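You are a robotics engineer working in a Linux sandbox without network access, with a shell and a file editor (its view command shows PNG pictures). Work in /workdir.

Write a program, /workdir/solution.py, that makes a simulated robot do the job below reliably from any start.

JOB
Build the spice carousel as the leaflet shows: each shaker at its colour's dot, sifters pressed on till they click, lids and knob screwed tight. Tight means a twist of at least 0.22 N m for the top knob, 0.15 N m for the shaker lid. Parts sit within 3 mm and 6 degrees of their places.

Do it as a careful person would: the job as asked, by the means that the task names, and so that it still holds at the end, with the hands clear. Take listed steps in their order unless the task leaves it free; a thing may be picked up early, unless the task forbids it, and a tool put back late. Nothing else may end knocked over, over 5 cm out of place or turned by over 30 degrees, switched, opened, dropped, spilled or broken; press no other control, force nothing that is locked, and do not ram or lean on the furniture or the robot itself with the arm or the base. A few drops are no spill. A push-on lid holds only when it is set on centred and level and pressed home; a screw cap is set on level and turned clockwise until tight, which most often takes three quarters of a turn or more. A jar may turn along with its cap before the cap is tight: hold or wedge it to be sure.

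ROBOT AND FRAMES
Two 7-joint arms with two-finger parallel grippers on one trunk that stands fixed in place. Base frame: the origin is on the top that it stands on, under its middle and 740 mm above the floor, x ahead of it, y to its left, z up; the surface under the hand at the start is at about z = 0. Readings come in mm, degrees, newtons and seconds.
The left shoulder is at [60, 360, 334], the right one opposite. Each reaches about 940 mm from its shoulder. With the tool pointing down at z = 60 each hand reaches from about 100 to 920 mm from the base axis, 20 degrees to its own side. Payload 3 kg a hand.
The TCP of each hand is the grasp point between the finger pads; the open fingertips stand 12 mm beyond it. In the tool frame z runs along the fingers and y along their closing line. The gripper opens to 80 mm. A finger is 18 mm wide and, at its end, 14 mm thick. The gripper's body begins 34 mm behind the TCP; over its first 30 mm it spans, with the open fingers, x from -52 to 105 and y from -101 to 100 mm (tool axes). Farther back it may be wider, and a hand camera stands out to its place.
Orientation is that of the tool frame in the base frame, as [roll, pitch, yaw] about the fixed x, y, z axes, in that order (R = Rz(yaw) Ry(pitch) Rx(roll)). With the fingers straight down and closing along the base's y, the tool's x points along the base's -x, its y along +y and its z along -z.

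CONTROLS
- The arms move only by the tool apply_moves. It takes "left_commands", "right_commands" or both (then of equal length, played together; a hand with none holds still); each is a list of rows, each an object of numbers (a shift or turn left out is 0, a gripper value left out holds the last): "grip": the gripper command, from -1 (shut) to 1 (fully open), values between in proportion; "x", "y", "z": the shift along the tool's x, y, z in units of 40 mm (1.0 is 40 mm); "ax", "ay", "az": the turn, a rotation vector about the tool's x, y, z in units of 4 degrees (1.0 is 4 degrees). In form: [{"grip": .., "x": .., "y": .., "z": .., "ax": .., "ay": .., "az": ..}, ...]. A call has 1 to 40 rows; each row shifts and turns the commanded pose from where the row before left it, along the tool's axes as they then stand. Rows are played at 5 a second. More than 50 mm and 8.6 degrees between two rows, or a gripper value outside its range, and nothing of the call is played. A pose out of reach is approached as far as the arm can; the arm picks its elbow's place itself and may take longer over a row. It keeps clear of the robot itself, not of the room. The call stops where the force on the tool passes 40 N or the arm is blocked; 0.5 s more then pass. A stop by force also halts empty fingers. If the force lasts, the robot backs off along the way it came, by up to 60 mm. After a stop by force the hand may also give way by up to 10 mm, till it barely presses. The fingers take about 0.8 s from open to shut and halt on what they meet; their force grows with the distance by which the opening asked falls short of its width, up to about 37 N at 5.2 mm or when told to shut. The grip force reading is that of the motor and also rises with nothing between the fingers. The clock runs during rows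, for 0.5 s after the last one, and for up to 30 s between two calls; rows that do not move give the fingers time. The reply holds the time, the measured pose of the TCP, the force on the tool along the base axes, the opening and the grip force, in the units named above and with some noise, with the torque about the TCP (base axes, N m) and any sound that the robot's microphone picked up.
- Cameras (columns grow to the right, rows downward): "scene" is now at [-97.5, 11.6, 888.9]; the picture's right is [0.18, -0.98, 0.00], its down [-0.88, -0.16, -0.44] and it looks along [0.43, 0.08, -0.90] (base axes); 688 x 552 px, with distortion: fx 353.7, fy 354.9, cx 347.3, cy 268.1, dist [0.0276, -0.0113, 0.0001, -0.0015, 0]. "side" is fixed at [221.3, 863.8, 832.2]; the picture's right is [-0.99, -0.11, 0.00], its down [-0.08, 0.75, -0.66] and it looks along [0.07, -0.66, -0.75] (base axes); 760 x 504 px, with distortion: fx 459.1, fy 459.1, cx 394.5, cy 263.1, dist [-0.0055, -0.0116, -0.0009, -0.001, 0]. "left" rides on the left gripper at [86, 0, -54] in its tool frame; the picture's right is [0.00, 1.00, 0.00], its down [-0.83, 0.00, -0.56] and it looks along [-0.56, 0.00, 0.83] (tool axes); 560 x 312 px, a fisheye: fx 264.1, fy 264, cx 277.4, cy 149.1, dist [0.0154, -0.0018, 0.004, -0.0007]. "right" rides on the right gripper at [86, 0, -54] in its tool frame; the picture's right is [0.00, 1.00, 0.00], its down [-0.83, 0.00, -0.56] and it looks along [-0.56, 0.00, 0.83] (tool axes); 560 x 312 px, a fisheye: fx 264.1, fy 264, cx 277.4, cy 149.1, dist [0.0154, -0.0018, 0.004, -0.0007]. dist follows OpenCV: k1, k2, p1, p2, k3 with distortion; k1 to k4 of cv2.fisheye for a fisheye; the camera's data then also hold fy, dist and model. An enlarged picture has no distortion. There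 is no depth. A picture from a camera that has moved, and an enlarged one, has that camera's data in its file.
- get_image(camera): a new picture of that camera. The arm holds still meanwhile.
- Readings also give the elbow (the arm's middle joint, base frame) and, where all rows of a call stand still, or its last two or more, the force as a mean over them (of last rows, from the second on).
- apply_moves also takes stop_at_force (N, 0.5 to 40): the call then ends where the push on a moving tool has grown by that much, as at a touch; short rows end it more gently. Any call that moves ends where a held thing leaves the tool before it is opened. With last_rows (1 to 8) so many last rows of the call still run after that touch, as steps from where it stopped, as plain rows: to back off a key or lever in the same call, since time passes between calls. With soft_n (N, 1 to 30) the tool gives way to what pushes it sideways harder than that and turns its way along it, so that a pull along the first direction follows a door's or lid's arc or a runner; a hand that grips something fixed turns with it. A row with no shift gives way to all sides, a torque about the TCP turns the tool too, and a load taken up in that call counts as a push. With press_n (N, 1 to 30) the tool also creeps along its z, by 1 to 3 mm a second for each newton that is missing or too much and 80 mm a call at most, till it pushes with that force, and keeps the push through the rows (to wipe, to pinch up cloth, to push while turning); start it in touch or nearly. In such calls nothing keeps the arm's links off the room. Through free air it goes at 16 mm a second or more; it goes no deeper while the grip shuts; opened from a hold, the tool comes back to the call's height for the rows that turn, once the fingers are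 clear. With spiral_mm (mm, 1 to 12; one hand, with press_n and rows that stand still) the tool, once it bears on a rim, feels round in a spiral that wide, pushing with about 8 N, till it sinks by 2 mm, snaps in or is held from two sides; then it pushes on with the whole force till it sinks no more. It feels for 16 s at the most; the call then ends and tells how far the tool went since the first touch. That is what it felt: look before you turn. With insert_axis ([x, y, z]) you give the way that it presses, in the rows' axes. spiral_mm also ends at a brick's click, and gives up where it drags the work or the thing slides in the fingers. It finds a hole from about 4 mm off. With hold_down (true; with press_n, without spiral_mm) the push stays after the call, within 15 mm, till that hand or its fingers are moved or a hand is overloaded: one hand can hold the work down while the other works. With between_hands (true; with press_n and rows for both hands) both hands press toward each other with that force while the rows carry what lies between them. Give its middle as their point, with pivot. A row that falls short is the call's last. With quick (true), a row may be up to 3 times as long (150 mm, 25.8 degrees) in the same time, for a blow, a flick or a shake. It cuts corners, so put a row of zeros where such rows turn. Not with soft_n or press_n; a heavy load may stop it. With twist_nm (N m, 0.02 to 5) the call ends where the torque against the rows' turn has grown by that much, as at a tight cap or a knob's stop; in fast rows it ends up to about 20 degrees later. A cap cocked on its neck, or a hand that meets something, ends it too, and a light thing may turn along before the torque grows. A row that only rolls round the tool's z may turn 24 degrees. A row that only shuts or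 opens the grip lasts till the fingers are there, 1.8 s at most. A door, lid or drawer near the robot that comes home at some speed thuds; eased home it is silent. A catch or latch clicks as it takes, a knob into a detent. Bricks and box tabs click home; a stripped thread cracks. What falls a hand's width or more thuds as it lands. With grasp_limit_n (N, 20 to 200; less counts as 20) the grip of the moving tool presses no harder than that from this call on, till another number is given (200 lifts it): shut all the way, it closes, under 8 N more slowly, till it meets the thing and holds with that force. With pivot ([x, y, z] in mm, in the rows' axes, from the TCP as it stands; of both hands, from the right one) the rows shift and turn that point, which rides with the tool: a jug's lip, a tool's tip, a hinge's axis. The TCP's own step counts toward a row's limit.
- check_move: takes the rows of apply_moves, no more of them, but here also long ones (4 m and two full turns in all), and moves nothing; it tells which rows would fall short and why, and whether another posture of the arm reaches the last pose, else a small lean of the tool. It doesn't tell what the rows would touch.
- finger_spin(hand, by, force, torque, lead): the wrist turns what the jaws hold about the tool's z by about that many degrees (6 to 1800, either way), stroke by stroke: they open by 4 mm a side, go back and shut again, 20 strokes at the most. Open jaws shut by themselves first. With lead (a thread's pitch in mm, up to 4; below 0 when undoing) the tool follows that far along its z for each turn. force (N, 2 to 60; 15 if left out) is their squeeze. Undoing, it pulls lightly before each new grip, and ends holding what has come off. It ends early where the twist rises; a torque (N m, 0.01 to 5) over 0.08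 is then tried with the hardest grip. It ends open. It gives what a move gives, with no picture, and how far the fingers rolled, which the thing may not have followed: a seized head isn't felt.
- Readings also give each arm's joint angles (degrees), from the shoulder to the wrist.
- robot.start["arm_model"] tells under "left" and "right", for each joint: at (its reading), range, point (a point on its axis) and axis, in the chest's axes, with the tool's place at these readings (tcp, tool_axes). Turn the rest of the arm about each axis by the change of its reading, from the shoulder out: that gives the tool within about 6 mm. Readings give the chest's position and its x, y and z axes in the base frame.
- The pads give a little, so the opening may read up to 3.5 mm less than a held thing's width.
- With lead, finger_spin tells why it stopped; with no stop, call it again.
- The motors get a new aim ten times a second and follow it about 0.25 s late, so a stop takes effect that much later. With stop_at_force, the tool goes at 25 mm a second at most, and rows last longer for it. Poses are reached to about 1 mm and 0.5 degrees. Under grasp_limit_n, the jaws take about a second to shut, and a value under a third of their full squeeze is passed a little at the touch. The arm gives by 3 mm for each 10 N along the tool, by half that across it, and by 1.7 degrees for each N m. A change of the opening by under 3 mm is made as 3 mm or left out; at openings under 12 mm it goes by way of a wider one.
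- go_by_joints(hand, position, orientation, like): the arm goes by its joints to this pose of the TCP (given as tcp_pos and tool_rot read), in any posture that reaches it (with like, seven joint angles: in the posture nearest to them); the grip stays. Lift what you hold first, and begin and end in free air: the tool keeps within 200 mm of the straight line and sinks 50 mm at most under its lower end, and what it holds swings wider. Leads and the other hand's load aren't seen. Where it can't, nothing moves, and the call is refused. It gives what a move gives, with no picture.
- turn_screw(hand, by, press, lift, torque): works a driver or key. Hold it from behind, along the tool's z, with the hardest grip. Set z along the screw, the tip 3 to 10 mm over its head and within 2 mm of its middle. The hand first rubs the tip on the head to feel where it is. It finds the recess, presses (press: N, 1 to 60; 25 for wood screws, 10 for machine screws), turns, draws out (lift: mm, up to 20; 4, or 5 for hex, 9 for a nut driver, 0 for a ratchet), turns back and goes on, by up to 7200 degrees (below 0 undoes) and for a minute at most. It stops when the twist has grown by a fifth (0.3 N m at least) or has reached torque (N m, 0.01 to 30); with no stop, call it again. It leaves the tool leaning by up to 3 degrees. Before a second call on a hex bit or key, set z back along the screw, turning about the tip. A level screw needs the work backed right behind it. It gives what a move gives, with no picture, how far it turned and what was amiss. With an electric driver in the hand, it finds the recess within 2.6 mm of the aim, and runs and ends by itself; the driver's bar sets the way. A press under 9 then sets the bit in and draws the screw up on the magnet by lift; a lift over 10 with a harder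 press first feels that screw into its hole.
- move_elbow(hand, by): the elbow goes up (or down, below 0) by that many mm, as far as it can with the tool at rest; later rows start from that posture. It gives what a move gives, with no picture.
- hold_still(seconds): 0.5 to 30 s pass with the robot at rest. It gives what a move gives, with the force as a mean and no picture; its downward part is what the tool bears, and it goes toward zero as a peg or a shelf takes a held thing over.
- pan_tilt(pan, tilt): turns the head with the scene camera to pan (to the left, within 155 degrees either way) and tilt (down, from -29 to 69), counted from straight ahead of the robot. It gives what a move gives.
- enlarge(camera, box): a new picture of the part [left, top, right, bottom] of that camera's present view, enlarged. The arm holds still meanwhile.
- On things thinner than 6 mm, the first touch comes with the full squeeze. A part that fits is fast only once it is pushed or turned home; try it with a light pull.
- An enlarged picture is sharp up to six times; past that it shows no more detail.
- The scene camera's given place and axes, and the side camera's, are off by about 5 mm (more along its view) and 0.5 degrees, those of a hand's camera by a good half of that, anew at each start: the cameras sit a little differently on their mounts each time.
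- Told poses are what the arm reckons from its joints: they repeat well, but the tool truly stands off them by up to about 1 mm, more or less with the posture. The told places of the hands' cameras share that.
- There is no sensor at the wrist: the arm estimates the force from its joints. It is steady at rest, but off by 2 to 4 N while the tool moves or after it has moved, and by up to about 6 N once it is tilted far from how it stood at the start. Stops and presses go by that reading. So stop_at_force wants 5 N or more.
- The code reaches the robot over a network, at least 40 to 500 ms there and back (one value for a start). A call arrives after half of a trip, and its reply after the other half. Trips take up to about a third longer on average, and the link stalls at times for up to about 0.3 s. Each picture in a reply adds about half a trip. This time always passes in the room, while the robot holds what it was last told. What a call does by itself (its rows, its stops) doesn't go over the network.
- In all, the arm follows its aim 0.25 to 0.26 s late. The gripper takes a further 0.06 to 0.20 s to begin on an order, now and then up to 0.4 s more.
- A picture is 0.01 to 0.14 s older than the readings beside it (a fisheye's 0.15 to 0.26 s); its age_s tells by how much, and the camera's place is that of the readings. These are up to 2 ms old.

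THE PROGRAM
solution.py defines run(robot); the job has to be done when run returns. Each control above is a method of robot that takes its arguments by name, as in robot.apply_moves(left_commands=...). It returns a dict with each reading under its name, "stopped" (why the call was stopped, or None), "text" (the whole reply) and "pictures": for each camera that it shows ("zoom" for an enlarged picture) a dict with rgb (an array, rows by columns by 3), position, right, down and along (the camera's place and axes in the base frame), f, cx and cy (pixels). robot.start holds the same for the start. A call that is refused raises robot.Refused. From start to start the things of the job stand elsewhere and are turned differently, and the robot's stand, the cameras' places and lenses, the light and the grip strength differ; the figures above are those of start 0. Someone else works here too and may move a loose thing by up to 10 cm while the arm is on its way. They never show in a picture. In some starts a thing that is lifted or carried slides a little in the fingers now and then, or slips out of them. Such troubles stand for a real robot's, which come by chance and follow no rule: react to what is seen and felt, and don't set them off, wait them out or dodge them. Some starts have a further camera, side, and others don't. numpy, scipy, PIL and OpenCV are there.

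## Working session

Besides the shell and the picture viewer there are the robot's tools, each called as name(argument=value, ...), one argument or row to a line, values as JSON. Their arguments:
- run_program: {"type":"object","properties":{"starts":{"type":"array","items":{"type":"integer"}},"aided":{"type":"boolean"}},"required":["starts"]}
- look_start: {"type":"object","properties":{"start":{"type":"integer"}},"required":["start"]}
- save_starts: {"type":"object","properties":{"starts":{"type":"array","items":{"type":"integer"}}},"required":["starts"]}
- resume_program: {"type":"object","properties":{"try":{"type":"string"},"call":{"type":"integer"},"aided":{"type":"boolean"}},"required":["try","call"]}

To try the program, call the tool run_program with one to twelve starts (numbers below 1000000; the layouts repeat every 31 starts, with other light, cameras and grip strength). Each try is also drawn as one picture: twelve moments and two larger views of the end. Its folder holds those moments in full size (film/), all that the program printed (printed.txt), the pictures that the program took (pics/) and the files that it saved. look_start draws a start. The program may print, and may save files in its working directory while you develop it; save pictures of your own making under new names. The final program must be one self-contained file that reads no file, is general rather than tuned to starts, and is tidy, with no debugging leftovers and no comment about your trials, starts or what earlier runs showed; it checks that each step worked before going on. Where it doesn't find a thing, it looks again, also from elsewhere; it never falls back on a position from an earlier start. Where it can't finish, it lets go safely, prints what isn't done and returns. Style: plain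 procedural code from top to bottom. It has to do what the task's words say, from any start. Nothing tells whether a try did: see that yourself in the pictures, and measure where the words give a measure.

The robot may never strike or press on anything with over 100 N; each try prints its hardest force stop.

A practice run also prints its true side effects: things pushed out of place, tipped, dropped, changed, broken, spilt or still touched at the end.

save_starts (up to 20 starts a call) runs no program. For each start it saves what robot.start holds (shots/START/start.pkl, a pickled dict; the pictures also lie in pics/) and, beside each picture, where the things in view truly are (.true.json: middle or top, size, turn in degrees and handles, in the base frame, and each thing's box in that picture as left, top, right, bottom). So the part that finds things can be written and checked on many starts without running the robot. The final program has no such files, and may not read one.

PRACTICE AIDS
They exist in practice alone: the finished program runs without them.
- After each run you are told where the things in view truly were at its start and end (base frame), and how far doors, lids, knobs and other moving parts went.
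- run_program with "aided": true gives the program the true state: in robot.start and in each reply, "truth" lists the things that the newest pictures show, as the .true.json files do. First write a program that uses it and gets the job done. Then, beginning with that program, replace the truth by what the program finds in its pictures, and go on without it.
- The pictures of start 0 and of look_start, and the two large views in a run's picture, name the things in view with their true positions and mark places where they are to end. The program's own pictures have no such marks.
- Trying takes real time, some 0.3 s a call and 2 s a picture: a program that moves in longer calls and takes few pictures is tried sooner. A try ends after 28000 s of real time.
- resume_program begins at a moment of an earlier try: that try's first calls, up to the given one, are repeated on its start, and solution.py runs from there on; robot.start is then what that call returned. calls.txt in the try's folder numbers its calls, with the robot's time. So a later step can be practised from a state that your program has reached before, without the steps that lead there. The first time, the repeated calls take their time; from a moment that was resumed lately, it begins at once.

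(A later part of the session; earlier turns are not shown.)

```bash
cd /workdir && cat src/p2*.py src/p3*.py
```

```text
# ---------------------------------------------------------------- measuring in pictures

def project(picture, points):
    seen = carry(inverse(picture['camera']), points)
    return seen[..., :2] / np.maximum(seen[..., 2:], 1.0) * picture['f'] + picture['centre']


def sample(image, pixels):
    """The image's values at these pixels; zero outside."""
    flat = pixels.reshape(-1, 2).astype(np.float32)
    count = len(flat)
    flat = np.resize(flat, (count // 1000 + 1, 1000, 2))
    values = cv2.remap(image, flat, None, cv2.INTER_LINEAR)
    return values.reshape(flat.shape[0] * 1000, -1)[:count].reshape(pixels.shape[:-1] + image.shape[2:])


def inside(picture, pixels, border=3):
    size = np.array(picture['rgb'].shape[1::-1])
    return np.all((pixels > border) & (pixels < size - 1 - border), axis=-1)


def edge_field(rgb):
    """Edge strength with its direction as a doubled angle, so that either contrast counts alike."""
    smooth = cv2.GaussianBlur(np.sqrt(rgb.astype(np.float32) + 4), (0, 0), 1.0)
    across, down = cv2.Sobel(smooth, -1, 1, 0) / 8, cv2.Sobel(smooth, -1, 0, 1) / 8
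    field = np.dstack([(across ** 2 - down ** 2).sum(2), (2 * across * down).sum(2)])
    return field / (np.sqrt(length(field))[..., None] + 1e-6)


def levelled(field):
    """The field with strong and faint edges brought near to each other."""
    return field / (length(field)[..., None] + 0.15)


def doubled(normals):
    return np.stack([normals[..., 0] ** 2 - normals[..., 1] ** 2, 2 * normals[..., 0] * normals[..., 1]], -1)


def visible(picture, points, solids):
    """Which points lie in the picture with nothing between them and the camera."""
    way = picture['camera'][:3, 3] - points
    reach = np.minimum(1.2 * 1.19 ** np.arange(29), length(way)[:, None] - 30)
    along = points[:, None] + unit(way)[:, None] * reach[..., None]
    return inside(picture, project(picture, points)) & (distance(along, solids).min(1) > -0.45)


def part_edges(kind, eye):
    """Points and tangents of a part's edges as seen from the eye, all in its own frame."""
    pieces = []
    for radius, height in RIMS[kind]:
        points, tangents = outline(0, radius, int(np.clip(4 * radius, 12, 120)))
        pieces.append((points + [0, 0, height], tangents))
    for half, radius, bottom, top in BODY[kind]:
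        if top - bottom > 11 and kind != 'rack':
            for side in (-1, 1):
                corner = half * np.sign(towards(bearing(eye) + side * 90))
                way = eye[:2] - corner[:2]
                graze = bearing(way) + side * np.degrees(np.arccos(radius / max(length(way), radius)))
                heights = np.linspace(bottom + 2, top - 2, int(min(top - bottom, 60) / 1.5))[:, None]
                if length(way) > 1.5 * radius:
                    pieces.append((corner + radius * towards(graze) + heights * [0, 0, 1], 0 * heights + [0, 0, 1]))
    if kind == 'shaker':
        for height in (1.0, 58):
            points, tangents = outline(15.5, 6.5, 16)
            pieces.append((points + [0, 0, height], tangents))
        for height in (38, 48.7):
            points, tangents = outline(14, 8, 16)
            pieces.append((points[16:] + [0, 0, height], tangents[16:]))
    if kind == 'rack':
        for pocket in range(5):
            for (points, tangents), radius in ((outline(18.2, 5, 14), POCKET_RADIUS), (outline(0, 6.3, 12), DOT_RADIUS)):
                place = turn(z=72 * pocket) @ shift(radius, 0, 30)
                pieces.append((carry(place, points), tangents @ place[:3, :3].T))
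    return np.vstack([piece[0] for piece in pieces]), np.vstack([piece[1] for piece in pieces])


def edges_in_view(picture, kind, pose, others=()):
    points, tangents = part_edges(kind, carry(inverse(pose), picture['camera'][:3, 3]))
    shown = visible(picture, carry(pose, points), part_solids(kind, pose) + picture['hand'] + list(others))
    return points[shown], tangents[shown]


def image_edges(picture, pose, points, tangents):
    """Pixels and image normals of edge points."""
    pixels = project(picture, carry(pose, points))
    along = unit(project(picture, carry(pose, points + 0.05 * tangents)) - pixels)
    return pixels, along[:, ::-1] * [1, -1]


def agreement(picture, pose, edges):
    """From 0 to 1: how much of the edges shows where the pose has it."""
    if len(edges[0]) < 12:
        return 0.0
    pixels, normals = image_edges(picture, pose, *edges)
    field = sample(levelled(picture['field']), pixels)
    return float(np.mean(np.sum(field * doubled(normals), -1)))


def coarse_match(picture, edges, poses, axes, reach):
    """The best of the poses, each slid up to reach along the two axes, and its worth."""
    centre = carry(poses[0], edges[0].mean(0))
    scale = picture['f'] / length(centre - picture['camera'][:3, 3])
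    step = max(reach / 14, 1.5 / scale)
    blurred = cv2.GaussianBlur(levelled(picture['field']), (0, 0), 0.5 * step * scale)
    steps = np.arange(-np.ceil(reach / step), np.ceil(reach / step) + 1) * step
    slides = np.array([pair for pair in itertools.product(steps, steps) if length(pair) <= reach + step]) @ axes
    points, tangents = (values[::len(values) // 250 + 1] for values in edges)
    best = (-1, poses[0])
    for pose in poses:
        normals = image_edges(picture, pose, points, tangents)[1]
        pixels = project(picture, carry(pose, points) + slides[:, None])
        worth = np.sum(sample(blurred, pixels) * doubled(normals), -1).mean(1)
        if worth.max() > best[0]:
            best = (worth.max(), shift(*slides[worth.argmax()]) @ pose)
    return best[1], step


def nudged(pose, middle, change):
    """The pose shifted by the first three values and turned about the middle by the last three."""
    return shift(*(middle + change[:3])) @ turn(*change[3:]) @ shift(*-middle) @ pose


def refine(views, pose, freedom, start=1.0):
    """Draws the pose onto the edges of (picture, edges) pairs.

    Each row of freedom is a shift and turn by which the pose may plausibly be wrong;
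    start is how far from their places the edges are first looked for.
    """
    middle = carry(pose, np.vstack([edges[0] for _, edges in views]).mean(0))
    freedom = np.array(freedom, float)
    amount = np.zeros(len(freedom))
    taps = np.linspace(-2.5, 2.5, 21)
    for width in np.r_[np.geomspace(start, 0.12, 9), 0.12, 0.12, 0.12]:
        normal_matrix, pull = np.eye(len(amount)), -amount
        for picture, edges in views:
            now = nudged(pose, middle, amount @ freedom)
            pixels, normals = image_edges(picture, now, *edges)
            slopes = np.stack([np.sum((project(picture, carry(nudged(now, middle, 0.01 * row), edges[0])) - pixels)
                                      * normals, -1) / 0.01 for row in freedom], 1)
            spread = max(1.3, width * picture['f'] / length(middle - picture['camera'][:3, 3]))
            field = sample(picture['field'], pixels[:, None] + spread * taps[:, None] * normals[:, None])
            strength = np.maximum(2 * np.sum(field * doubled(normals)[:, None], -1) - length(field), 0)
            weights = strength ** 2 * np.exp(-taps ** 2 / 2)
            offsets = spread * (weights @ taps) / (weights.sum(1) + 1e-9)
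            trust = weights.max(1) / (weights.max(1) + 0.12 ** 2) / (2 * spread) ** 2
            normal_matrix = normal_matrix + slopes.T @ (trust[:, None] * slopes)
            pull = pull + slopes.T @ (trust * offsets) * 1.4
        amount = amount + np.linalg.solve(normal_matrix, pull)
    return nudged(pose, middle, amount @ freedom)


def standing_freedom(kind, height=1.0):
    """The ways in which an upright part may be off."""
    rows = [[10, 0, 0, 0, 0, 0], [0, 10, 0, 0, 0, 0], [0, 0, height, 0, 0, 0]]
    return rows + [[0, 0, 0, 0, 0, 10]] if kind in ('shaker', 'rack') else rows


def match_standing(picture, kind, guess, reach, swing=0, others=()):
    """An upright part's pose within reach and swing of the guess, and how well it agrees."""
    pose, edges = guess, edges_in_view(picture, kind, guess, others)
    for _ in range(3):
        if len(edges[0]) < 12:
            return guess, 0.0
        turns = np.linspace(-swing, swing, 2 * int(swing / max(reach / 8, 1.5) + 0.99) + 1)
        poses = [pose @ turn(z=angle) for angle in turns]
        pose, step = coarse_match(picture, edges, poses, np.eye(3)[:2], reach)
        edges = edges_in_view(picture, kind, pose, others)
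        if reach < 6:
            break
        reach, swing = 2 * step, min(swing, 6)
    if len(edges[0]) < 12:
        return guess, 0.0
    pose = refine([(picture, edges)], pose, standing_freedom(kind), max(step, 0.5))
    return pose, agreement(picture, pose, edges)


# ---------------------------------------------------------------- talking to the robot

def call(control, **arguments):
    reply = getattr(bot['robot'], control)(**arguments)
    bot.update(reply)
    bot['heard'] += ''.join(line for line in reply['text'].splitlines() if line.startswith('heard'))
    return reply


def tool(hand):
    return pose_of(bot[hand + '_tcp_pos'], bot[hand + '_tool_rot'])


def gap_of(hand):
    return bot[hand + '_finger_gap']


def push_of(hand):
    """The force with which the tool bears down."""
    return bot[hand + '_wrist_force'][2]


def joints_of(hand):
    return np.array(bot[hand + '_joint angles'])


def set_up(robot):
    for store in (bot, hands, things, room):
        store.clear()
    bot.update(robot.start, robot=robot, heard='', head_error=np.eye(4), site=None, barred=[])
    chest = np.array(bot['chest position'], float)
    for hand in HANDS:
        model = bot['arm_model'][hand]
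        flange = shift(*(chest + model['tcp']))
        flange[:3, :3] = Rotation.from_matrix(np.transpose(model['tool_axes'])).as_matrix()
        hands[hand] = dict(at=np.array(model['at']), limits=np.array(model['range']), flange=flange,
                           points=chest + model['point'], axes=unit(np.array(model['axis'])),
                           shoulder=chest + model['point'][0], lens=robot.start['pictures'][hand],
                           mount=np.zeros(6), aim=tool(hand), load=None)
        hands[hand]['parked'] = arm_solids(hand, posture(hand, hand_pose(*PARK[hand]))[0])


def forward(hand, joints):
    """The tool's pose at these joint angles, and a point and the axis of each joint."""
    arm = hands[hand]
    turns = Rotation.from_rotvec(arm['axes'] * (joints - arm['at'])[:, None], degrees=True).as_matrix()
    pose, points, axes = np.eye(4), np.zeros((7, 3)), np.zeros((7, 3))
    for index in range(7):
        points[index] = carry(pose, arm['points'][index])
        axes[index] = pose[:3, :3] @ arm['axes'][index]
        pose[:3, :3] = pose[:3, :3] @ turns[index]
        pose[:3, 3] = points[index] - pose[:3, :3] @ arm['points'][index]
    return pose @ arm['flange'], points, axes


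def posture(hand, pose, near=None):
    """Joint angles for a pose with the elbow up, and the degrees left to the nearest joint limit."""
    arm = hands[hand]
    if near is None:
        swing = bearing(pose[:3, 3] - arm['shoulder'])
        roll = np.sign(arm['axes'][6, 2]) * wrap(heading_of(pose) - swing - 180)
        near = [np.sign(arm['axes'][0, 2]) * swing, 10, 0, 120, 0, 50, roll]
    joints, free = np.array(near, float), [0, 1, 3, 4, 5, 6]
    for _ in range(30):
        now, points, axes = forward(hand, joints)
        error = np.r_[pose[:3, 3] - now[:3, 3], 300 * cv2.Rodrigues(pose[:3, :3] @ now[:3, :3].T)[0].ravel()]
        if length(error) < 0.5:
            middle = arm['limits'][6].mean()
            joints[6] = middle + wrap(joints[6] - middle)
            spare = np.minimum(joints - arm['limits'][:, 0], arm['limits'][:, 1] - joints)
            return joints, min(spare.min(), (joints[3] - 40) / 2)
        slopes = np.r_[np.cross(axes, now[:3, 3] - points).T, 300 * axes.T][:, free]
        step = np.degrees(np.linalg.solve(slopes.T @ slopes + 100 * np.eye(6), slopes.T @ error))
        joints[free] += step * min(1, 25 / np.abs(step).max())
    return joints, -90.0


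def arm_solids(hand, joints):
    pose, points, axes = forward(hand, joints)
    links = [(points[1] - 80 * axes[1], points[1] + 80 * axes[1], 95), (points[1], points[2], 85),
             (points[3] - 60 * axes[3], points[3] + 60 * axes[3], 80), (points[3], points[4], 75),
             (points[4], carry(pose, [0, 0, -200]), 70), (carry(pose, [0, 0, -150]), carry(pose, [0, 0, -40]), 110)]
    solids = []
    for start, end, radius in links:
        way = end - start
        along = shift(*start) @ turn(z=bearing(way)) @ turn(y=bearing([way[2], length(way[:2])]))
        solids.append(solid(along, (0, 0, -55), (0, 0, length(way) + 55), radius))
    return solids


def blend(start, goal, share):
    pose = start @ turn(*share * rotation_vector(inverse(start) @ goal))
    pose[:3, 3] += share * (goal[:3, 3] - start[:3, 3])
    return pose


def rows_through(start, poses, stride):
    rows = []
    for goal in poses:
        step = inverse(start) @ goal
        count = int(max(length(step[:3, 3]) / stride, length(rotation_vector(step)) / 8.3)) + 1
        stations = [blend(start, goal, index / count) for index in range(count + 1)]
        for before, after in zip(stations, stations[1:]):
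            step = inverse(before) @ after
            values = np.r_[step[:3, 3] / 40, rotation_vector(step) / 4]
            rows.append(dict(zip(('x', 'y', 'z', 'ax', 'ay', 'az'), values.tolist())))
        start = goal
    return rows


def note_aim(hand, meant):
    """Keeps track of the pose from which the next rows will start."""
    now = tool(hand)
    off = inverse(meant) @ now
    settled = length(off[:3, 3]) < 0.9 and length(rotation_vector(off)) < 0.3 and not bot['stopped']
    hands[hand]['aim'] = blend(meant, now, 0.35) if settled else now


def move(hand, poses, gap=None, stride=48, rest=0, **options):
    """Leads the tool through the poses and rests for some rows; tells why it stopped, or None."""
    start = hands[hand]['aim']
    rows = rows_through(start, poses, stride) + [{'z': 0.0} for _ in range(rest)]
    if gap is not None:
        rows = rows or [{}]
        rows[0]['grip'] = float(np.clip(gap / 40 - 1, -1, 1))
    for first in range(0, len(rows), 40):
        if call('apply_moves', **{hand + '_commands': rows[first:first + 40]}, **options)['stopped']:
            break
    note_aim(hand, poses[-1] if poses else start)
    return bot['stopped']


def picture_from(shot, camera, solids):
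    return dict(rgb=shot['rgb'], camera=camera, f=shot['f'], centre=np.array([shot['cx'], shot['cy']]),
                field=edge_field(shot['rgb']), hand=solids)


def told_camera(shot):
    camera = shift(*shot['position'])
    camera[:3, :3] = Rotation.from_matrix(np.c_[shot['right'], shot['down'], shot['along']]).as_matrix()
    return camera


def mounted_camera(pose, told, mount):
    """A hand camera's true pose, from the tool's pose, the told axes and the mount's error."""
    axes = inverse(pose) @ told
    axes[:3, 3] = 0
    return pose @ shift(*(CAMERA_PLACE + mount[:3])) @ turn(*mount[3:]) @ axes


def snap(hand, point, radius):
    """An enlarged picture from a hand's camera of what lies within the radius of a point."""
    pose, lens = tool(hand), hands[hand]['lens']
    seen = carry(inverse(pose @ pose_of(CAMERA_PLACE, CAMERA_TURN)), point)
    size = np.array(lens['rgb'].shape[1::-1])
    middle = [lens['cx'], lens['cy']] + lens['f'] * np.arctan2(length(seen[:2]), seen[2]) * unit(seen[:2])
    half = np.clip(lens['f'] * np.arcsin(min(radius / length(seen), 0.95)), 46, size[0] / 2)
    low = np.clip(middle - half, 0, np.maximum(size - 2 * half, 0))
    box = np.r_[low, np.minimum(low + 2 * half, size)].astype(int).tolist()
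    shot = call('enlarge', camera=hand, box=box)['pictures']['zoom']
    told = told_camera(shot)
    picture = picture_from(shot, mounted_camera(pose, told, hands[hand]['mount']), hand_solids(pose, gap_of(hand)))
    return dict(picture, tool=pose, told=told)


def scene_snap(point, radius):
    """An enlarged picture from the head of what lies within the radius of a point."""
    lens = bot['robot'].start['pictures']['scene']
    seen = carry(inverse(told_camera(lens)), point)
    size = np.array(lens['rgb'].shape[1::-1])
    middle = [lens['cx'], lens['cy']] + lens['f'] * seen[:2] / seen[2]
    half = np.minimum(lens['f'] * radius / seen[2] * size / size[1], size / 2)
    low = np.clip(middle - half, 0, size - 2 * half)
    shot = call('enlarge', camera='scene', box=np.r_[low, low + 2 * half].astype(int).tolist())['pictures']['zoom']
    return picture_from(shot, bot['head_error'] @ told_camera(shot), [])
```

```bash
cd /workdir && cat src/p4*.py src/p5*.py
```

```text
# ---------------------------------------------------------------- finding things

def plan_view(picture, height, step=1.0):
    """The picture redrawn on a level plane: colours, what is in view, and each cell's place."""
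    x, y = np.meshgrid(np.arange(*TABLE_X, 20.0), np.arange(*TABLE_Y, 20.0), indexing='ij')
    shown = inside(picture, project(picture, np.dstack([x, y, 0 * x + height])))
    if not shown.any():
        shown[0, 0] = True
    x, y = np.meshgrid(np.arange(x[shown].min() - 20, x[shown].max() + 20, step),
                       np.arange(y[shown].min() - 20, y[shown].max() + 20, step), indexing='ij')
    places = np.dstack([x, y, 0 * x + height])
    pixels = project(picture, places).astype(np.float32)
    scale = picture['f'] / max(picture['camera'][2, 3] - height, 50)
    smooth = cv2.GaussianBlur(picture['rgb'], (0, 0), max(0.3, 0.35 * scale * step))
    colours = cv2.remap(smooth, pixels, None, cv2.INTER_LINEAR, borderMode=cv2.BORDER_REPLICATE)
    return colours, inside(picture, pixels), places


def round_edges(view, radius):
    """Places in a plan view round which an edge runs at this radius."""
    field, shown, places = view
    span = np.arange(-int(radius + 4), int(radius + 4) + 1)
    offsets = np.dstack(np.meshgrid(span, span)).astype(np.float32)
    band = np.exp(-((length(offsets) - radius) / (1 + radius / 70)) ** 2 / 2)
    kernel = doubled(unit(offsets)) * (band / band.sum())[..., None]
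    worth = sum(cv2.filter2D(field[..., part] * shown, -1, kernel[..., part], borderType=cv2.BORDER_CONSTANT)
                for part in (0, 1))
    peaks = (worth == cv2.dilate(worth, np.ones((15, 15)))) & (worth > 0.27)
    return places[peaks][np.argsort(-worth[peaks])[:12]]


def colours_at(picture, points):
    pixels = project(picture, points)
    return sample(picture['rgb'], pixels)[inside(picture, pixels)].astype(float) + 2


def colour_round(picture, pose, radius, height):
    """The median colour on a circle round a part's axis."""
    colours = colours_at(picture, carry(pose, outline(0, radius, 36)[0] + [0, 0, height]))
    return np.median(colours, 0) if len(colours) else np.ones(3)


def tint(colours):
    """Red against green and green against blue, as logarithms."""
    return -np.diff(np.log(colours), axis=-1)


def table_colour(picture):
    """The commonest colour on the bluish side of what lies where the table is."""
    colours, shown, _ = plan_view(picture, 0, 6.0)
    colours = colours[shown].astype(float) + 2
    colours = colours[colours.max(1) > 35]
    if len(colours) < 20:
        return np.full(3, 128.0)
    warmth = tint(colours).sum(1)
    return np.median(colours[warmth <= np.percentile(warmth, 25)], 0)


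def like_table(colours, table):
    brightness = np.log(colours.mean(-1) / table.mean())
    return (length(tint(colours) - tint(table)) < 0.1) & (brightness > -1.0) & (brightness < 0.45)


def bare_share(picture, pose, radius, table):
    """The share of a circle on the table that shows the table's colour."""
    colours = colours_at(picture, carry(pose, outline(0, radius, 36)[0]))
    return like_table(colours, table).mean() if len(colours) else 0.0


def looks_like(picture, kind, pose, table):
    for radius, height, brightness, warmth in LOOKS[kind]:
        colour = colour_round(picture, pose, radius, height)
        if not (brightness[0] < colour.mean() / table.mean() < brightness[1]
                and warmth[0] < np.sum(tint(colour) - tint(table)) < warmth[1]):
            return False
    return True


def spice_of(colour, known):
    """The spice with this colour, or None if none is near it."""
    name = min(known, key=lambda name: length(colour - known[name]))
    return name if length(colour - known[name]) < 0.25 else None


def read_label(picture, pose, screens):
    """The spice of a shaker, by the label that faces the camera; None if that is hidden."""
    face = pose @ turn(z=90 * round(bearing(carry(inverse(pose), picture['camera'][:3, 3])) / 90))
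    bands, white = (carry(face, list(itertools.product([22], range(-12, 13), heights)))
                    for heights in ((33, 35, 51.5, 53.5), (39.5, 40.5, 46.5, 47.5)))
    if not visible(picture, np.vstack([bands, white]), screens + picture['hand']).all():
        return None
    return spice_of(np.median(colours_at(picture, bands), 0) / np.percentile(colours_at(picture, white), 75, 0), BANDS)


def read_dots(picture, pose, screens):
    """For each spice, the number of the rack's pocket with its dot; None if one is not clear."""
    dots = [pose @ turn(z=72 * pocket) @ shift(DOT_RADIUS, 0, 30) for pocket in range(5)]
    if not visible(picture, np.array([dot[:3, 3] for dot in dots]), screens + picture['hand']).all():
        return None
    names = [spice_of(colour_round(picture, dot, 3, 0) / colour_round(picture, dot, 8.3, 0), DOTS) for dot in dots]
    return {name: pocket for pocket, name in enumerate(names)} if set(names) == set(DOTS) else None


def covered(picture, solids, margin=0.0):
    """A mask of the pixels in which the solids show."""
    mask = np.zeros(picture['rgb'].shape[:2], np.uint8)
    round_about = outline(0, 1, 12)[0]
    for into, half, radius in solids:
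        rim = (radius + margin) * round_about + np.sign(round_about) * half
        corners = carry(inverse(into), np.vstack([rim + [0, 0, half[2]], rim - [0, 0, half[2]]]))
        corners = corners[carry(inverse(picture['camera']), corners)[:, 2] > 5]
        if len(corners):
            cv2.fillConvexPoly(mask, cv2.convexHull(project(picture, corners).astype(np.int32)), 1)
    return mask


def solids_of(some):
    return [piece for thing in some for piece in part_solids(thing['kind'], thing['pose'])]


def top_of(kind, pose):
    return carry(pose, [0, 0, RIMS[kind][0][1]])


def scan(picture, screens):
    """The parts that stand on the table in a picture, where no screen hides it."""
    table, hidden, found, views = table_colour(picture), covered(picture, screens), [], {}
    for kind in LOOKS:
        radius, height = RIMS[kind][0]
        if height not in views:
            colours, shown, places = plan_view(picture, height)
            views[height] = levelled(edge_field(colours)), shown, places
        for place in round_edges(views[height], radius):
            guess, others = shift(*place[:2]), solids_of(found)
            if (sample(hidden, project(picture, guess[:3, 3])) or not looks_like(picture, kind, guess, table)
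                    or bare_share(picture, guess, 1.15 * RADIUS[kind] + 10, table) < 0.25
                    or distance(guess[:3, 3] + [0, 0, 5], others) < RADIUS[kind] - 6
                    or not visible(picture, place[None], others)[0]):
                continue
            pose, worth = match_standing(picture, kind, guess, 4, SYMMETRY[kind] / 2, others)
            if worth > 0.5:
                found.append(dict(kind=kind, pose=pose, fitted=False,
                                  blur=length(place - picture['camera'][:3, 3]) / worth))
    return found


def loose(kind=None):
    return [thing for thing in things if not thing['fitted'] and kind in (None, thing['kind'])]


def fitted(kind=None):
    return [thing for thing in things if thing['fitted'] and kind in (None, thing['kind'])]


def forget(thing):
    things[:] = [other for other in things if other is not thing]


def lose_sight_of(thing):
    bot['last seen'] = place_of(thing) * [1, 1, 0]
    forget(thing)


def place_of(thing):
    return thing['pose'][:3, 3]


def apart(point, other):
    """The level distance between points."""
    return length((np.asarray(point) - other)[..., :2])


def take_in(picture):
    """Brings the list of loose things up to date with a picture."""
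    table, limits = table_colour(picture), bot['table']
    for old in loose():
        radius, height = RIMS[old['kind']][0]
        if (inside(picture, project(picture, top_of(old['kind'], old['pose'])), 12)
                and bare_share(picture, old['pose'] @ shift(z=height), 0.6 * radius, table) > 0.75):
            forget(old)
    for new in scan(picture, room + picture['hand'] + solids_of(fitted())):
        x, y, _ = place_of(new)
        rivals = [old for old in loose()
                  if apart(place_of(old), place_of(new)) < 0.75 * (RADIUS[old['kind']] + RADIUS[new['kind']])]
        if (x < limits['back'] and limits['right'] < y < limits['left']
                and all(new['blur'] < 1.5 * old['blur'] for old in rivals)):
            for old in rivals:
                forget(old)
            things.append(dict(new, seen=bot['time_s']))


def find_leaflet(picture):
    """The pose of the bright sheet that leans at the back of the table."""
    def border(inset):
        up, across = np.linspace(10, 250, 16), np.linspace(inset - 210, 210 - inset, 24)
        return np.vstack([np.c_[0 * across + inset, across], np.c_[up, 0 * up + across[0]],
                          np.c_[up, 0 * up + across[-1]]]) @ np.eye(3)[:2]

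    light = np.log(cv2.GaussianBlur(picture['rgb'].min(2).astype(np.float32), (0, 0), 1) + 20)
    slides = np.array(list(itertools.product(range(400, 700, 6), range(-300, 600, 6), [10])), float)
    best = (-9, None)
    for yaw in range(-12, 13, 2):
        pose = turn(z=yaw) @ turn(y=-LEAFLET_SLOPE)
        inner, outer = (sample(light, project(picture, carry(pose, border(inset)) + slides[:, None]))
                        for inset in (6, -6))
        worth = np.clip(inner - outer, -0.4, 0.4).mean(1)
        if worth.max() > best[0]:
            best = (worth.max(), shift(*slides[worth.argmax()]) @ pose)
    return best[1]


def map_room(picture):
    """Notes the bare table, and the walls, leaflet, mast and arm bases as obstacles."""
    colours, shown, places = plan_view(picture, 0, 5.0)
    bare = ndimage.binary_opening(like_table(colours + 2.0, table_colour(picture)) & shown, iterations=3)
    back = places[bare.sum(1) > 30, 0, 0].max()
    right, left = places[0, bare.sum(0) > 30, 1][[0, -1]]
    bot['table'] = dict(back=back, right=right, left=left, places=places[::4, ::4].reshape(-1, 3),
                        bare=5 * ndimage.distance_transform_edt(bare)[::4, ::4].ravel())
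    base = np.eye(4)
    room[:] = [solid(base, (back, -1500, 0), (back + 100, 1500, 1200)),
               solid(base, (-500, right - 140, 0), (1000, right - 40, 1200)),
               solid(find_leaflet(picture), (-4, -214, -40), (300, 214, 3)),
               solid(base, (0, 0, 0), (0, 0, 48), 49), solid(base, (-45, -26, 48), (45, 26, 88)),
               solid(base, (-110, -26, 88), (82, 26, 110)),
               solid(shift(8, 0, 110) @ turn(y=-9), (0, 0, 0), (0, 0, 760), 18)]
    for hand in HANDS:
        foot = shift(*hands[hand]['shoulder'][:2]) @ shift(-5)
        room.extend([solid(foot, (0, 0, 0), (0, 0, 140), 114), solid(foot, (0, 0, 140), (0, 0, 400), 95)])


# ---------------------------------------------------------------- planning

@functools.cache
def hand_points(gap):
    """Points all over the hand, in the tool frame."""
    pieces = []
    for low, high in hand_boxes(gap):
        steps = [np.linspace(start, end, int(abs(end - start) / 13) + 2) for start, end in zip(low, high)]
        grid = np.stack(np.meshgrid(*steps), -1).reshape(-1, 3)
        pieces.append(grid[np.any(np.isclose(grid, low) | np.isclose(grid, high), 1)])
    return np.vstack(pieces)


@functools.cache
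def part_points(kind):
    """Points on a part's sides and underside, in its own frame."""
    pieces = []
    for half, radius, bottom, top in BODY[kind]:
        rim = outline(half, radius, int(radius / 2) + 6)[0]
        pieces += [rim + [0, 0, height] for height in np.linspace(bottom, top, int((top - bottom) / 15) + 2)]
        pieces += [rim * share + [0, 0, bottom] for share in np.arange(0, 1, 14 / (half + radius))]
    return np.vstack(pieces)


def other_hand(hand):
    return HANDS[hand == 'left']


def obstacles(hand, near, *ignored):
    """The room, the other arm and the things round a point, or all things if that is None."""
    around = [thing for thing in things if not any(thing is other for other in ignored)
              and (near is None or apart(place_of(thing), near) < 230 + RADIUS[thing['kind']])]
    return solids_of(around) + room + hands[other_hand(hand)]['parked']


def clearance(hand, joints, points, solids):
    """The least room that the forearm and these points of the tool have in a posture."""
    pose, bones, _ = forward(hand, joints)
    arm = np.vstack([np.linspace(bones[3], bones[4], 6), carry(pose, [0, 0, -215])])
    away = distance(np.vstack([arm, carry(pose, points)]), solids)
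    return min(away[:7].min() - 62, away[7:].min())


def is_barred(hand, pose):
    """Whether the hand has just failed to get to a pose like this one."""
    return any(hand == other and length(pose[:3, 3] - barred[:3, 3]) < 45
               and abs(wrap(heading_of(pose) - heading_of(barred))) < 40 for other, barred in bot['barred'])


def ease(hand, poses, points, solids, floor=0.0):
    """The least room that the arm and these points of the tool have in the poses.

    A joint near its limit counts as little room. The search ends once it is under the floor.
    """
    joints, least = None, 40.0
    for pose in poses:
        joints, spare = posture(hand, pose, joints)
        least = min(least, -1 if is_barred(hand, pose) else 2.5 * (spare - 2))
        if least > floor:
            least = min(least, clearance(hand, joints, points, solids))
        if least <= floor:
            break
    return least


def hands_for(point):
    """The hands that may reach a point, the better placed one first."""
    def awkwardness(hand):
        return abs(apart(point, hands[hand]['shoulder']) - 540) - 110 * (bot.get('working') == hand)

    return sorted((hand for hand in HANDS if apart(point, hands[hand]['shoulder']) < 940), key=awkwardness)


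def opening(kind):
    return GRIP[kind][1] + 13


def level_of(pose):
    """The height of what a part stands on; the table's, unless it plainly stands higher."""
    return pose[2, 3] * (pose[2, 3] > 4)


def grasps(hand, thing, lean):
    """(ease, tool pose) for taking a thing with this lean, the best first."""
    kind, slant = thing['kind'], np.radians(lean)
    height = level_of(thing['pose']) + max(GRIP[kind][0], 12 * np.cos(slant) + 9.5 * abs(np.sin(slant)) + 1.3)
    solids, points, ways = obstacles(hand, place_of(thing), thing), hand_points(opening(kind)), []
    swing = bearing(place_of(thing) - hands[hand]['shoulder'])
    for heading in bearing(thing['pose'][:3, 0]) + np.arange(0, 360, 10):
        pose = hand_pose([*place_of(thing)[:2], height], heading, lean)
        worth = ease(hand, [pose], points, solids)
        if worth > 0:
            loaded = np.vstack([points, carry(inverse(pose) @ thing['pose'], part_points(kind))])
            out = pose @ shift(z=-70)
            worth = min(worth, ease(hand, [pose @ shift(z=-30), out, shift(z=50) @ out], loaded, solids))
        if worth > 0:
            ways.append((min(worth, 14) - abs(wrap(heading - swing - 180)) / 300, pose))
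    return sorted(ways, key=lambda way: -way[0])


def seat_on(mate, kind, pocket=None):
    """The place of a part of this kind on the fitted part that bears it."""
    offset = shift(z=FIT[kind]['seat'])
    if pocket is not None:
        offset = turn(z=72 * pocket) @ shift(POCKET_RADIUS) @ offset
    return dict(FIT[kind], mate=mate, offset=offset)


def spot_at(point):
    """A place on the table, in the form of a seat."""
    return dict(mate=None, offset=shift(*point[:2]), meets=0, rests=0, leans=ANY_LEAN)


def seat_pose(seat):
    return seat['mate']['pose'] @ seat['offset'] if seat['mate'] else seat['offset']


def over_seat(grip, seat, angle, height):
    """The tool's pose with the part this high over the seat, turned by the angle."""
    return shift(z=height) @ seat_pose(seat) @ turn(z=angle) @ inverse(grip)


def lowest_pose(kind, grip, seat, angle):
    """The tool's pose with the part on the seat, or as near to that as the rod allows."""
    pose = over_seat(grip, seat, angle, 0)
    if seat['mate'] and kind in ('ring', 'rack'):
        pose[2, 3] = LOWEST_OVER_ROD
    return pose


def hover_height(seat):
    """How far above its seat a part is held for the last look."""
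    return max(seat['meets'] + 40, 128 - seat_pose(seat)[2, 3])


def blind_heading(hand, point):
    """The heading over a point that lies beyond both ends of the wrist's roll."""
    arm = hands[hand]
    return bearing(point - arm['shoulder']) + np.sign(arm['axes'][6, 2]) * arm['limits'][6].mean()


def placing_ease(hand, thing, grip, seat, angle):
    """The room that a hand has for setting a part on a seat, turned by the angle."""
    kind, goal = thing['kind'], seat_pose(seat)[:3, 3]
    beneath = [part for part in fitted() if seat['mate'] and apart(place_of(part), goal) < 10]
    points, lowest = hand_points(opening(kind)), lowest_pose(kind, grip, seat, angle)
    if not seat['mate']:
        points = np.vstack([points, carry(grip, part_points(kind))])
    poses = [lowest, shift(z=30) @ lowest, over_seat(grip, seat, angle, hover_height(seat))]
    return min(ease(hand, poses, points, obstacles(hand, goal, thing, *beneath)), 14)


def best_placing(hand, thing, grip, seat):
    """(ease, angle, free turn from there) of the best way to set a held part on a seat."""
    kind, goal = thing['kind'], seat_pose(seat)
    angles = np.arange(0, -360, -90 if seat['mate'] and kind == 'shaker' else -10)
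    eases, ways = [placing_ease(hand, thing, grip, seat, angle) for angle in angles], []
    for index, angle in enumerate(angles):
        worth, stroke = eases[index], 0
        if 'pitch' in seat:
            while stroke < seat['stroke'] and eases[(index + stroke // 10 + 1) % 36] > 3:
                stroke += 10
            worth = (min(worth, 3) + 7 * stroke / seat['stroke']) * (stroke >= 30 and worth > 3)
        if kind == 'rack' and worth > 8:
            worth += abs(wrap(bearing(goal[:3, 0]) + angle - blind_heading('right', goal[:3, 3]), 72)) / 2
        ways.append((worth, angle, stroke))
    return max(ways)


def plan_carry(thing, seats):
    """(hand, grasp, seat) by which a thing best gets to one of the seats, or None."""
    best = (1.5, None)
    for lean in seats[0]['leans']:
        for hand in hands_for(place_of(thing)):
            ways = grasps(hand, thing, lean)[:12 if thing['kind'] == 'shaker' else 1]
            for seat, (worth, grasp) in itertools.product(seats, ways):
                if worth > best[0]:
                    worth = min(worth, best_placing(hand, thing, inverse(grasp) @ thing['pose'], seat)[0])
                if worth > best[0]:
                    best = (worth, (hand, grasp, seat))
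                if best[0] > 7.5:
                    return best[1]
    return best[1]


def berth(kind):
    """How far from the carousel's axis a loose part has to stand."""
    return RADIUS[kind] + (RADIUS['foot'] + 20 if kind in ('ring', 'rack') else RADIUS['rack'] + 32)


def free_spots(thing, hand):
    """Places where a thing can be put down out of the way and taken up again by this hand with ease."""
    kind, places = thing['kind'], bot['table']['places']
    fixed = distance(places + [0, 0, 100], room) - RADIUS[kind]
    space = distance(places + [0, 0, 5], solids_of(other for other in things if other is not thing) + room) - RADIUS[kind]
    lacks = [abs(apart(places, hands[hand]['shoulder']) - 520) - 110, 70 - space, (130 - fixed) / 2]
    cost = apart(places, place_of(thing)) + 4 * np.maximum(lacks, 0).sum(0)
    fit = (bot['table']['bare'] > RADIUS[kind]) & (space > 25) & (apart(places, place_of(thing)) > 50)
    if kind != 'foot':
        fit &= apart(places, bot['site']) > berth(kind) + 15
    spots = []
    while fit.any() and len(spots) < 12:
        spot = places[np.where(fit, cost, np.inf).argmin()]
        fit &= apart(places, spot) > 90
        spots.append(spot_at(spot))
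    return spots


def choose_site(foot):
    """Where to build: in reach of both hands, clear of the room, with the fewest things to move."""
    places = np.vstack([place_of(foot), bot['table']['places']])
    left, right = (apart(places, hands[hand]['shoulder']) for hand in HANDS)
    lack = np.max([325 - left, left - 620, 460 - right, right - 650, 195 - distance(places + [0, 0, 130], room),
                   0 * left], 0)
    cost = lack / 5 + (apart(places, place_of(foot)) > 0) + abs(right - 560) / 300
    for thing in loose():
        if thing is not foot:
            cost += apart(places, place_of(thing)) < berth(thing['kind'])
    return places[cost.argmin()] * [1, 1, 0]


def polar(hand, pose):
    """A tool pose as reach and swing from the shoulder, height, roll and lean."""
    way = pose[:3, 3] - hands[hand]['shoulder']
    roll = wrap(heading_of(pose) - bearing(way) - 180)
    joint = np.sign(hands[hand]['axes'][6, 2]) * posture(hand, pose)[0][6]
    return np.array([length(way[:2]), bearing(way), pose[2, 3], joint + wrap(roll - joint), lean_of(pose)])


def route(hand, goal, gap):
    """A way to the goal, clear of all that is known: the pose to rise to, and those to swing through."""
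    start, load = hands[hand]['aim'], hands[hand]['load']
    points = hand_points(round(gap))
    if load:
        points = np.vstack([points, carry(load['grip'], part_points(load['thing']['kind']))])
    solids = obstacles(hand, None, load and load['thing'])
    ends = np.array([polar(hand, start), polar(hand, goal)])
    safe = HEIGHT['shaker'] + 22 + max(pose[2, 3] - carry(pose, points)[:, 2].min() for pose in (start, goal))
    enough = min(20, *(ease(hand, [pose], points, solids, -50) - 1.5 for pose in (start, goal)))
    best = (min(enough, 1), None)
    for rise, bulge in itertools.product((0, 40, 80, 130, 200), (0, -60, 60, -130, 130)):
        high = ends.copy()
        high[:, 2] = np.maximum(ends[:, 2], safe + rise)
        hops, stations = max(int(abs(ends[1, 1] - ends[0, 1]) / 60) + 1, 3 if bulge else 1), []
        for share in np.linspace(0, 1, hops + 1)[1:]:
            reach, swing, height, roll, lean = high[0] + share * (high[1] - high[0])
            spot = hands[hand]['shoulder'] + (reach + bulge * np.sin(np.pi * share)) * towards(swing)
            stations.append(hand_pose([*spot[:2], height], swing + 180 + roll, lean))
        top, stations[-1] = (shift(z=up) @ pose for up, pose in zip(high[:, 2] - ends[:, 2], (start, goal)))
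        upright_ways = [shift(z=up) @ pose for pose, height in zip((start, goal), high[:, 2] - ends[:, 2])
                        for up in np.arange(35, height, 35)]
        worth = ease(hand, upright_ways + stations, points, solids, best[0])
        postures = [posture(hand, top, joints_of(hand))[0]] + [posture(hand, pose)[0] for pose in stations]
        for before, after in zip(postures, postures[1:]):
            for joints in np.linspace(before, after, int(np.max(abs(after - before) / [4, 4, 4, 4, 8, 8, 10])) + 2):
                if worth > best[0]:
                    worth = min(worth, clearance(hand, joints, points, solids))
        if worth > best[0]:
            best = (worth, (top, stations))
        if worth >= enough:
            break
    if best[1] is None:
        raise Setback('no clear way for the %s hand' % hand)
    return best[1]


def view_pose(point, aside=0, only=None, leans=(-25, -8, -42, 10)):
    """A hand and a pose of it from which its camera looks down on a point of the table."""
    point = np.array([*point[:2], 25.0])
    for lean, hand in itertools.product(leans, only or hands_for(point)):
        solids = obstacles(hand, None)
        for extra in (0, 30, -30, 60, -60, 90, -90, 135, -135, 180):
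            heading = bearing(point - hands[hand]['shoulder']) + 180 + aside + extra
            eye = point + 330 * unit(towards(heading) * np.tan(np.radians(lean + 28)) + [0, 0, 1])
            pose = hand_pose(eye - carry(hand_pose((0, 0, 0), heading, lean), CAMERA_PLACE), heading, lean)
            sight = distance(np.linspace(point, eye, 24), room + hands[other_hand(hand)]['parked'])
            if sight.min() > min(sight[0], 25) / 3 and ease(hand, [pose], hand_points(60), solids, 25) > 25:
                return hand, pose
    return None, None
```

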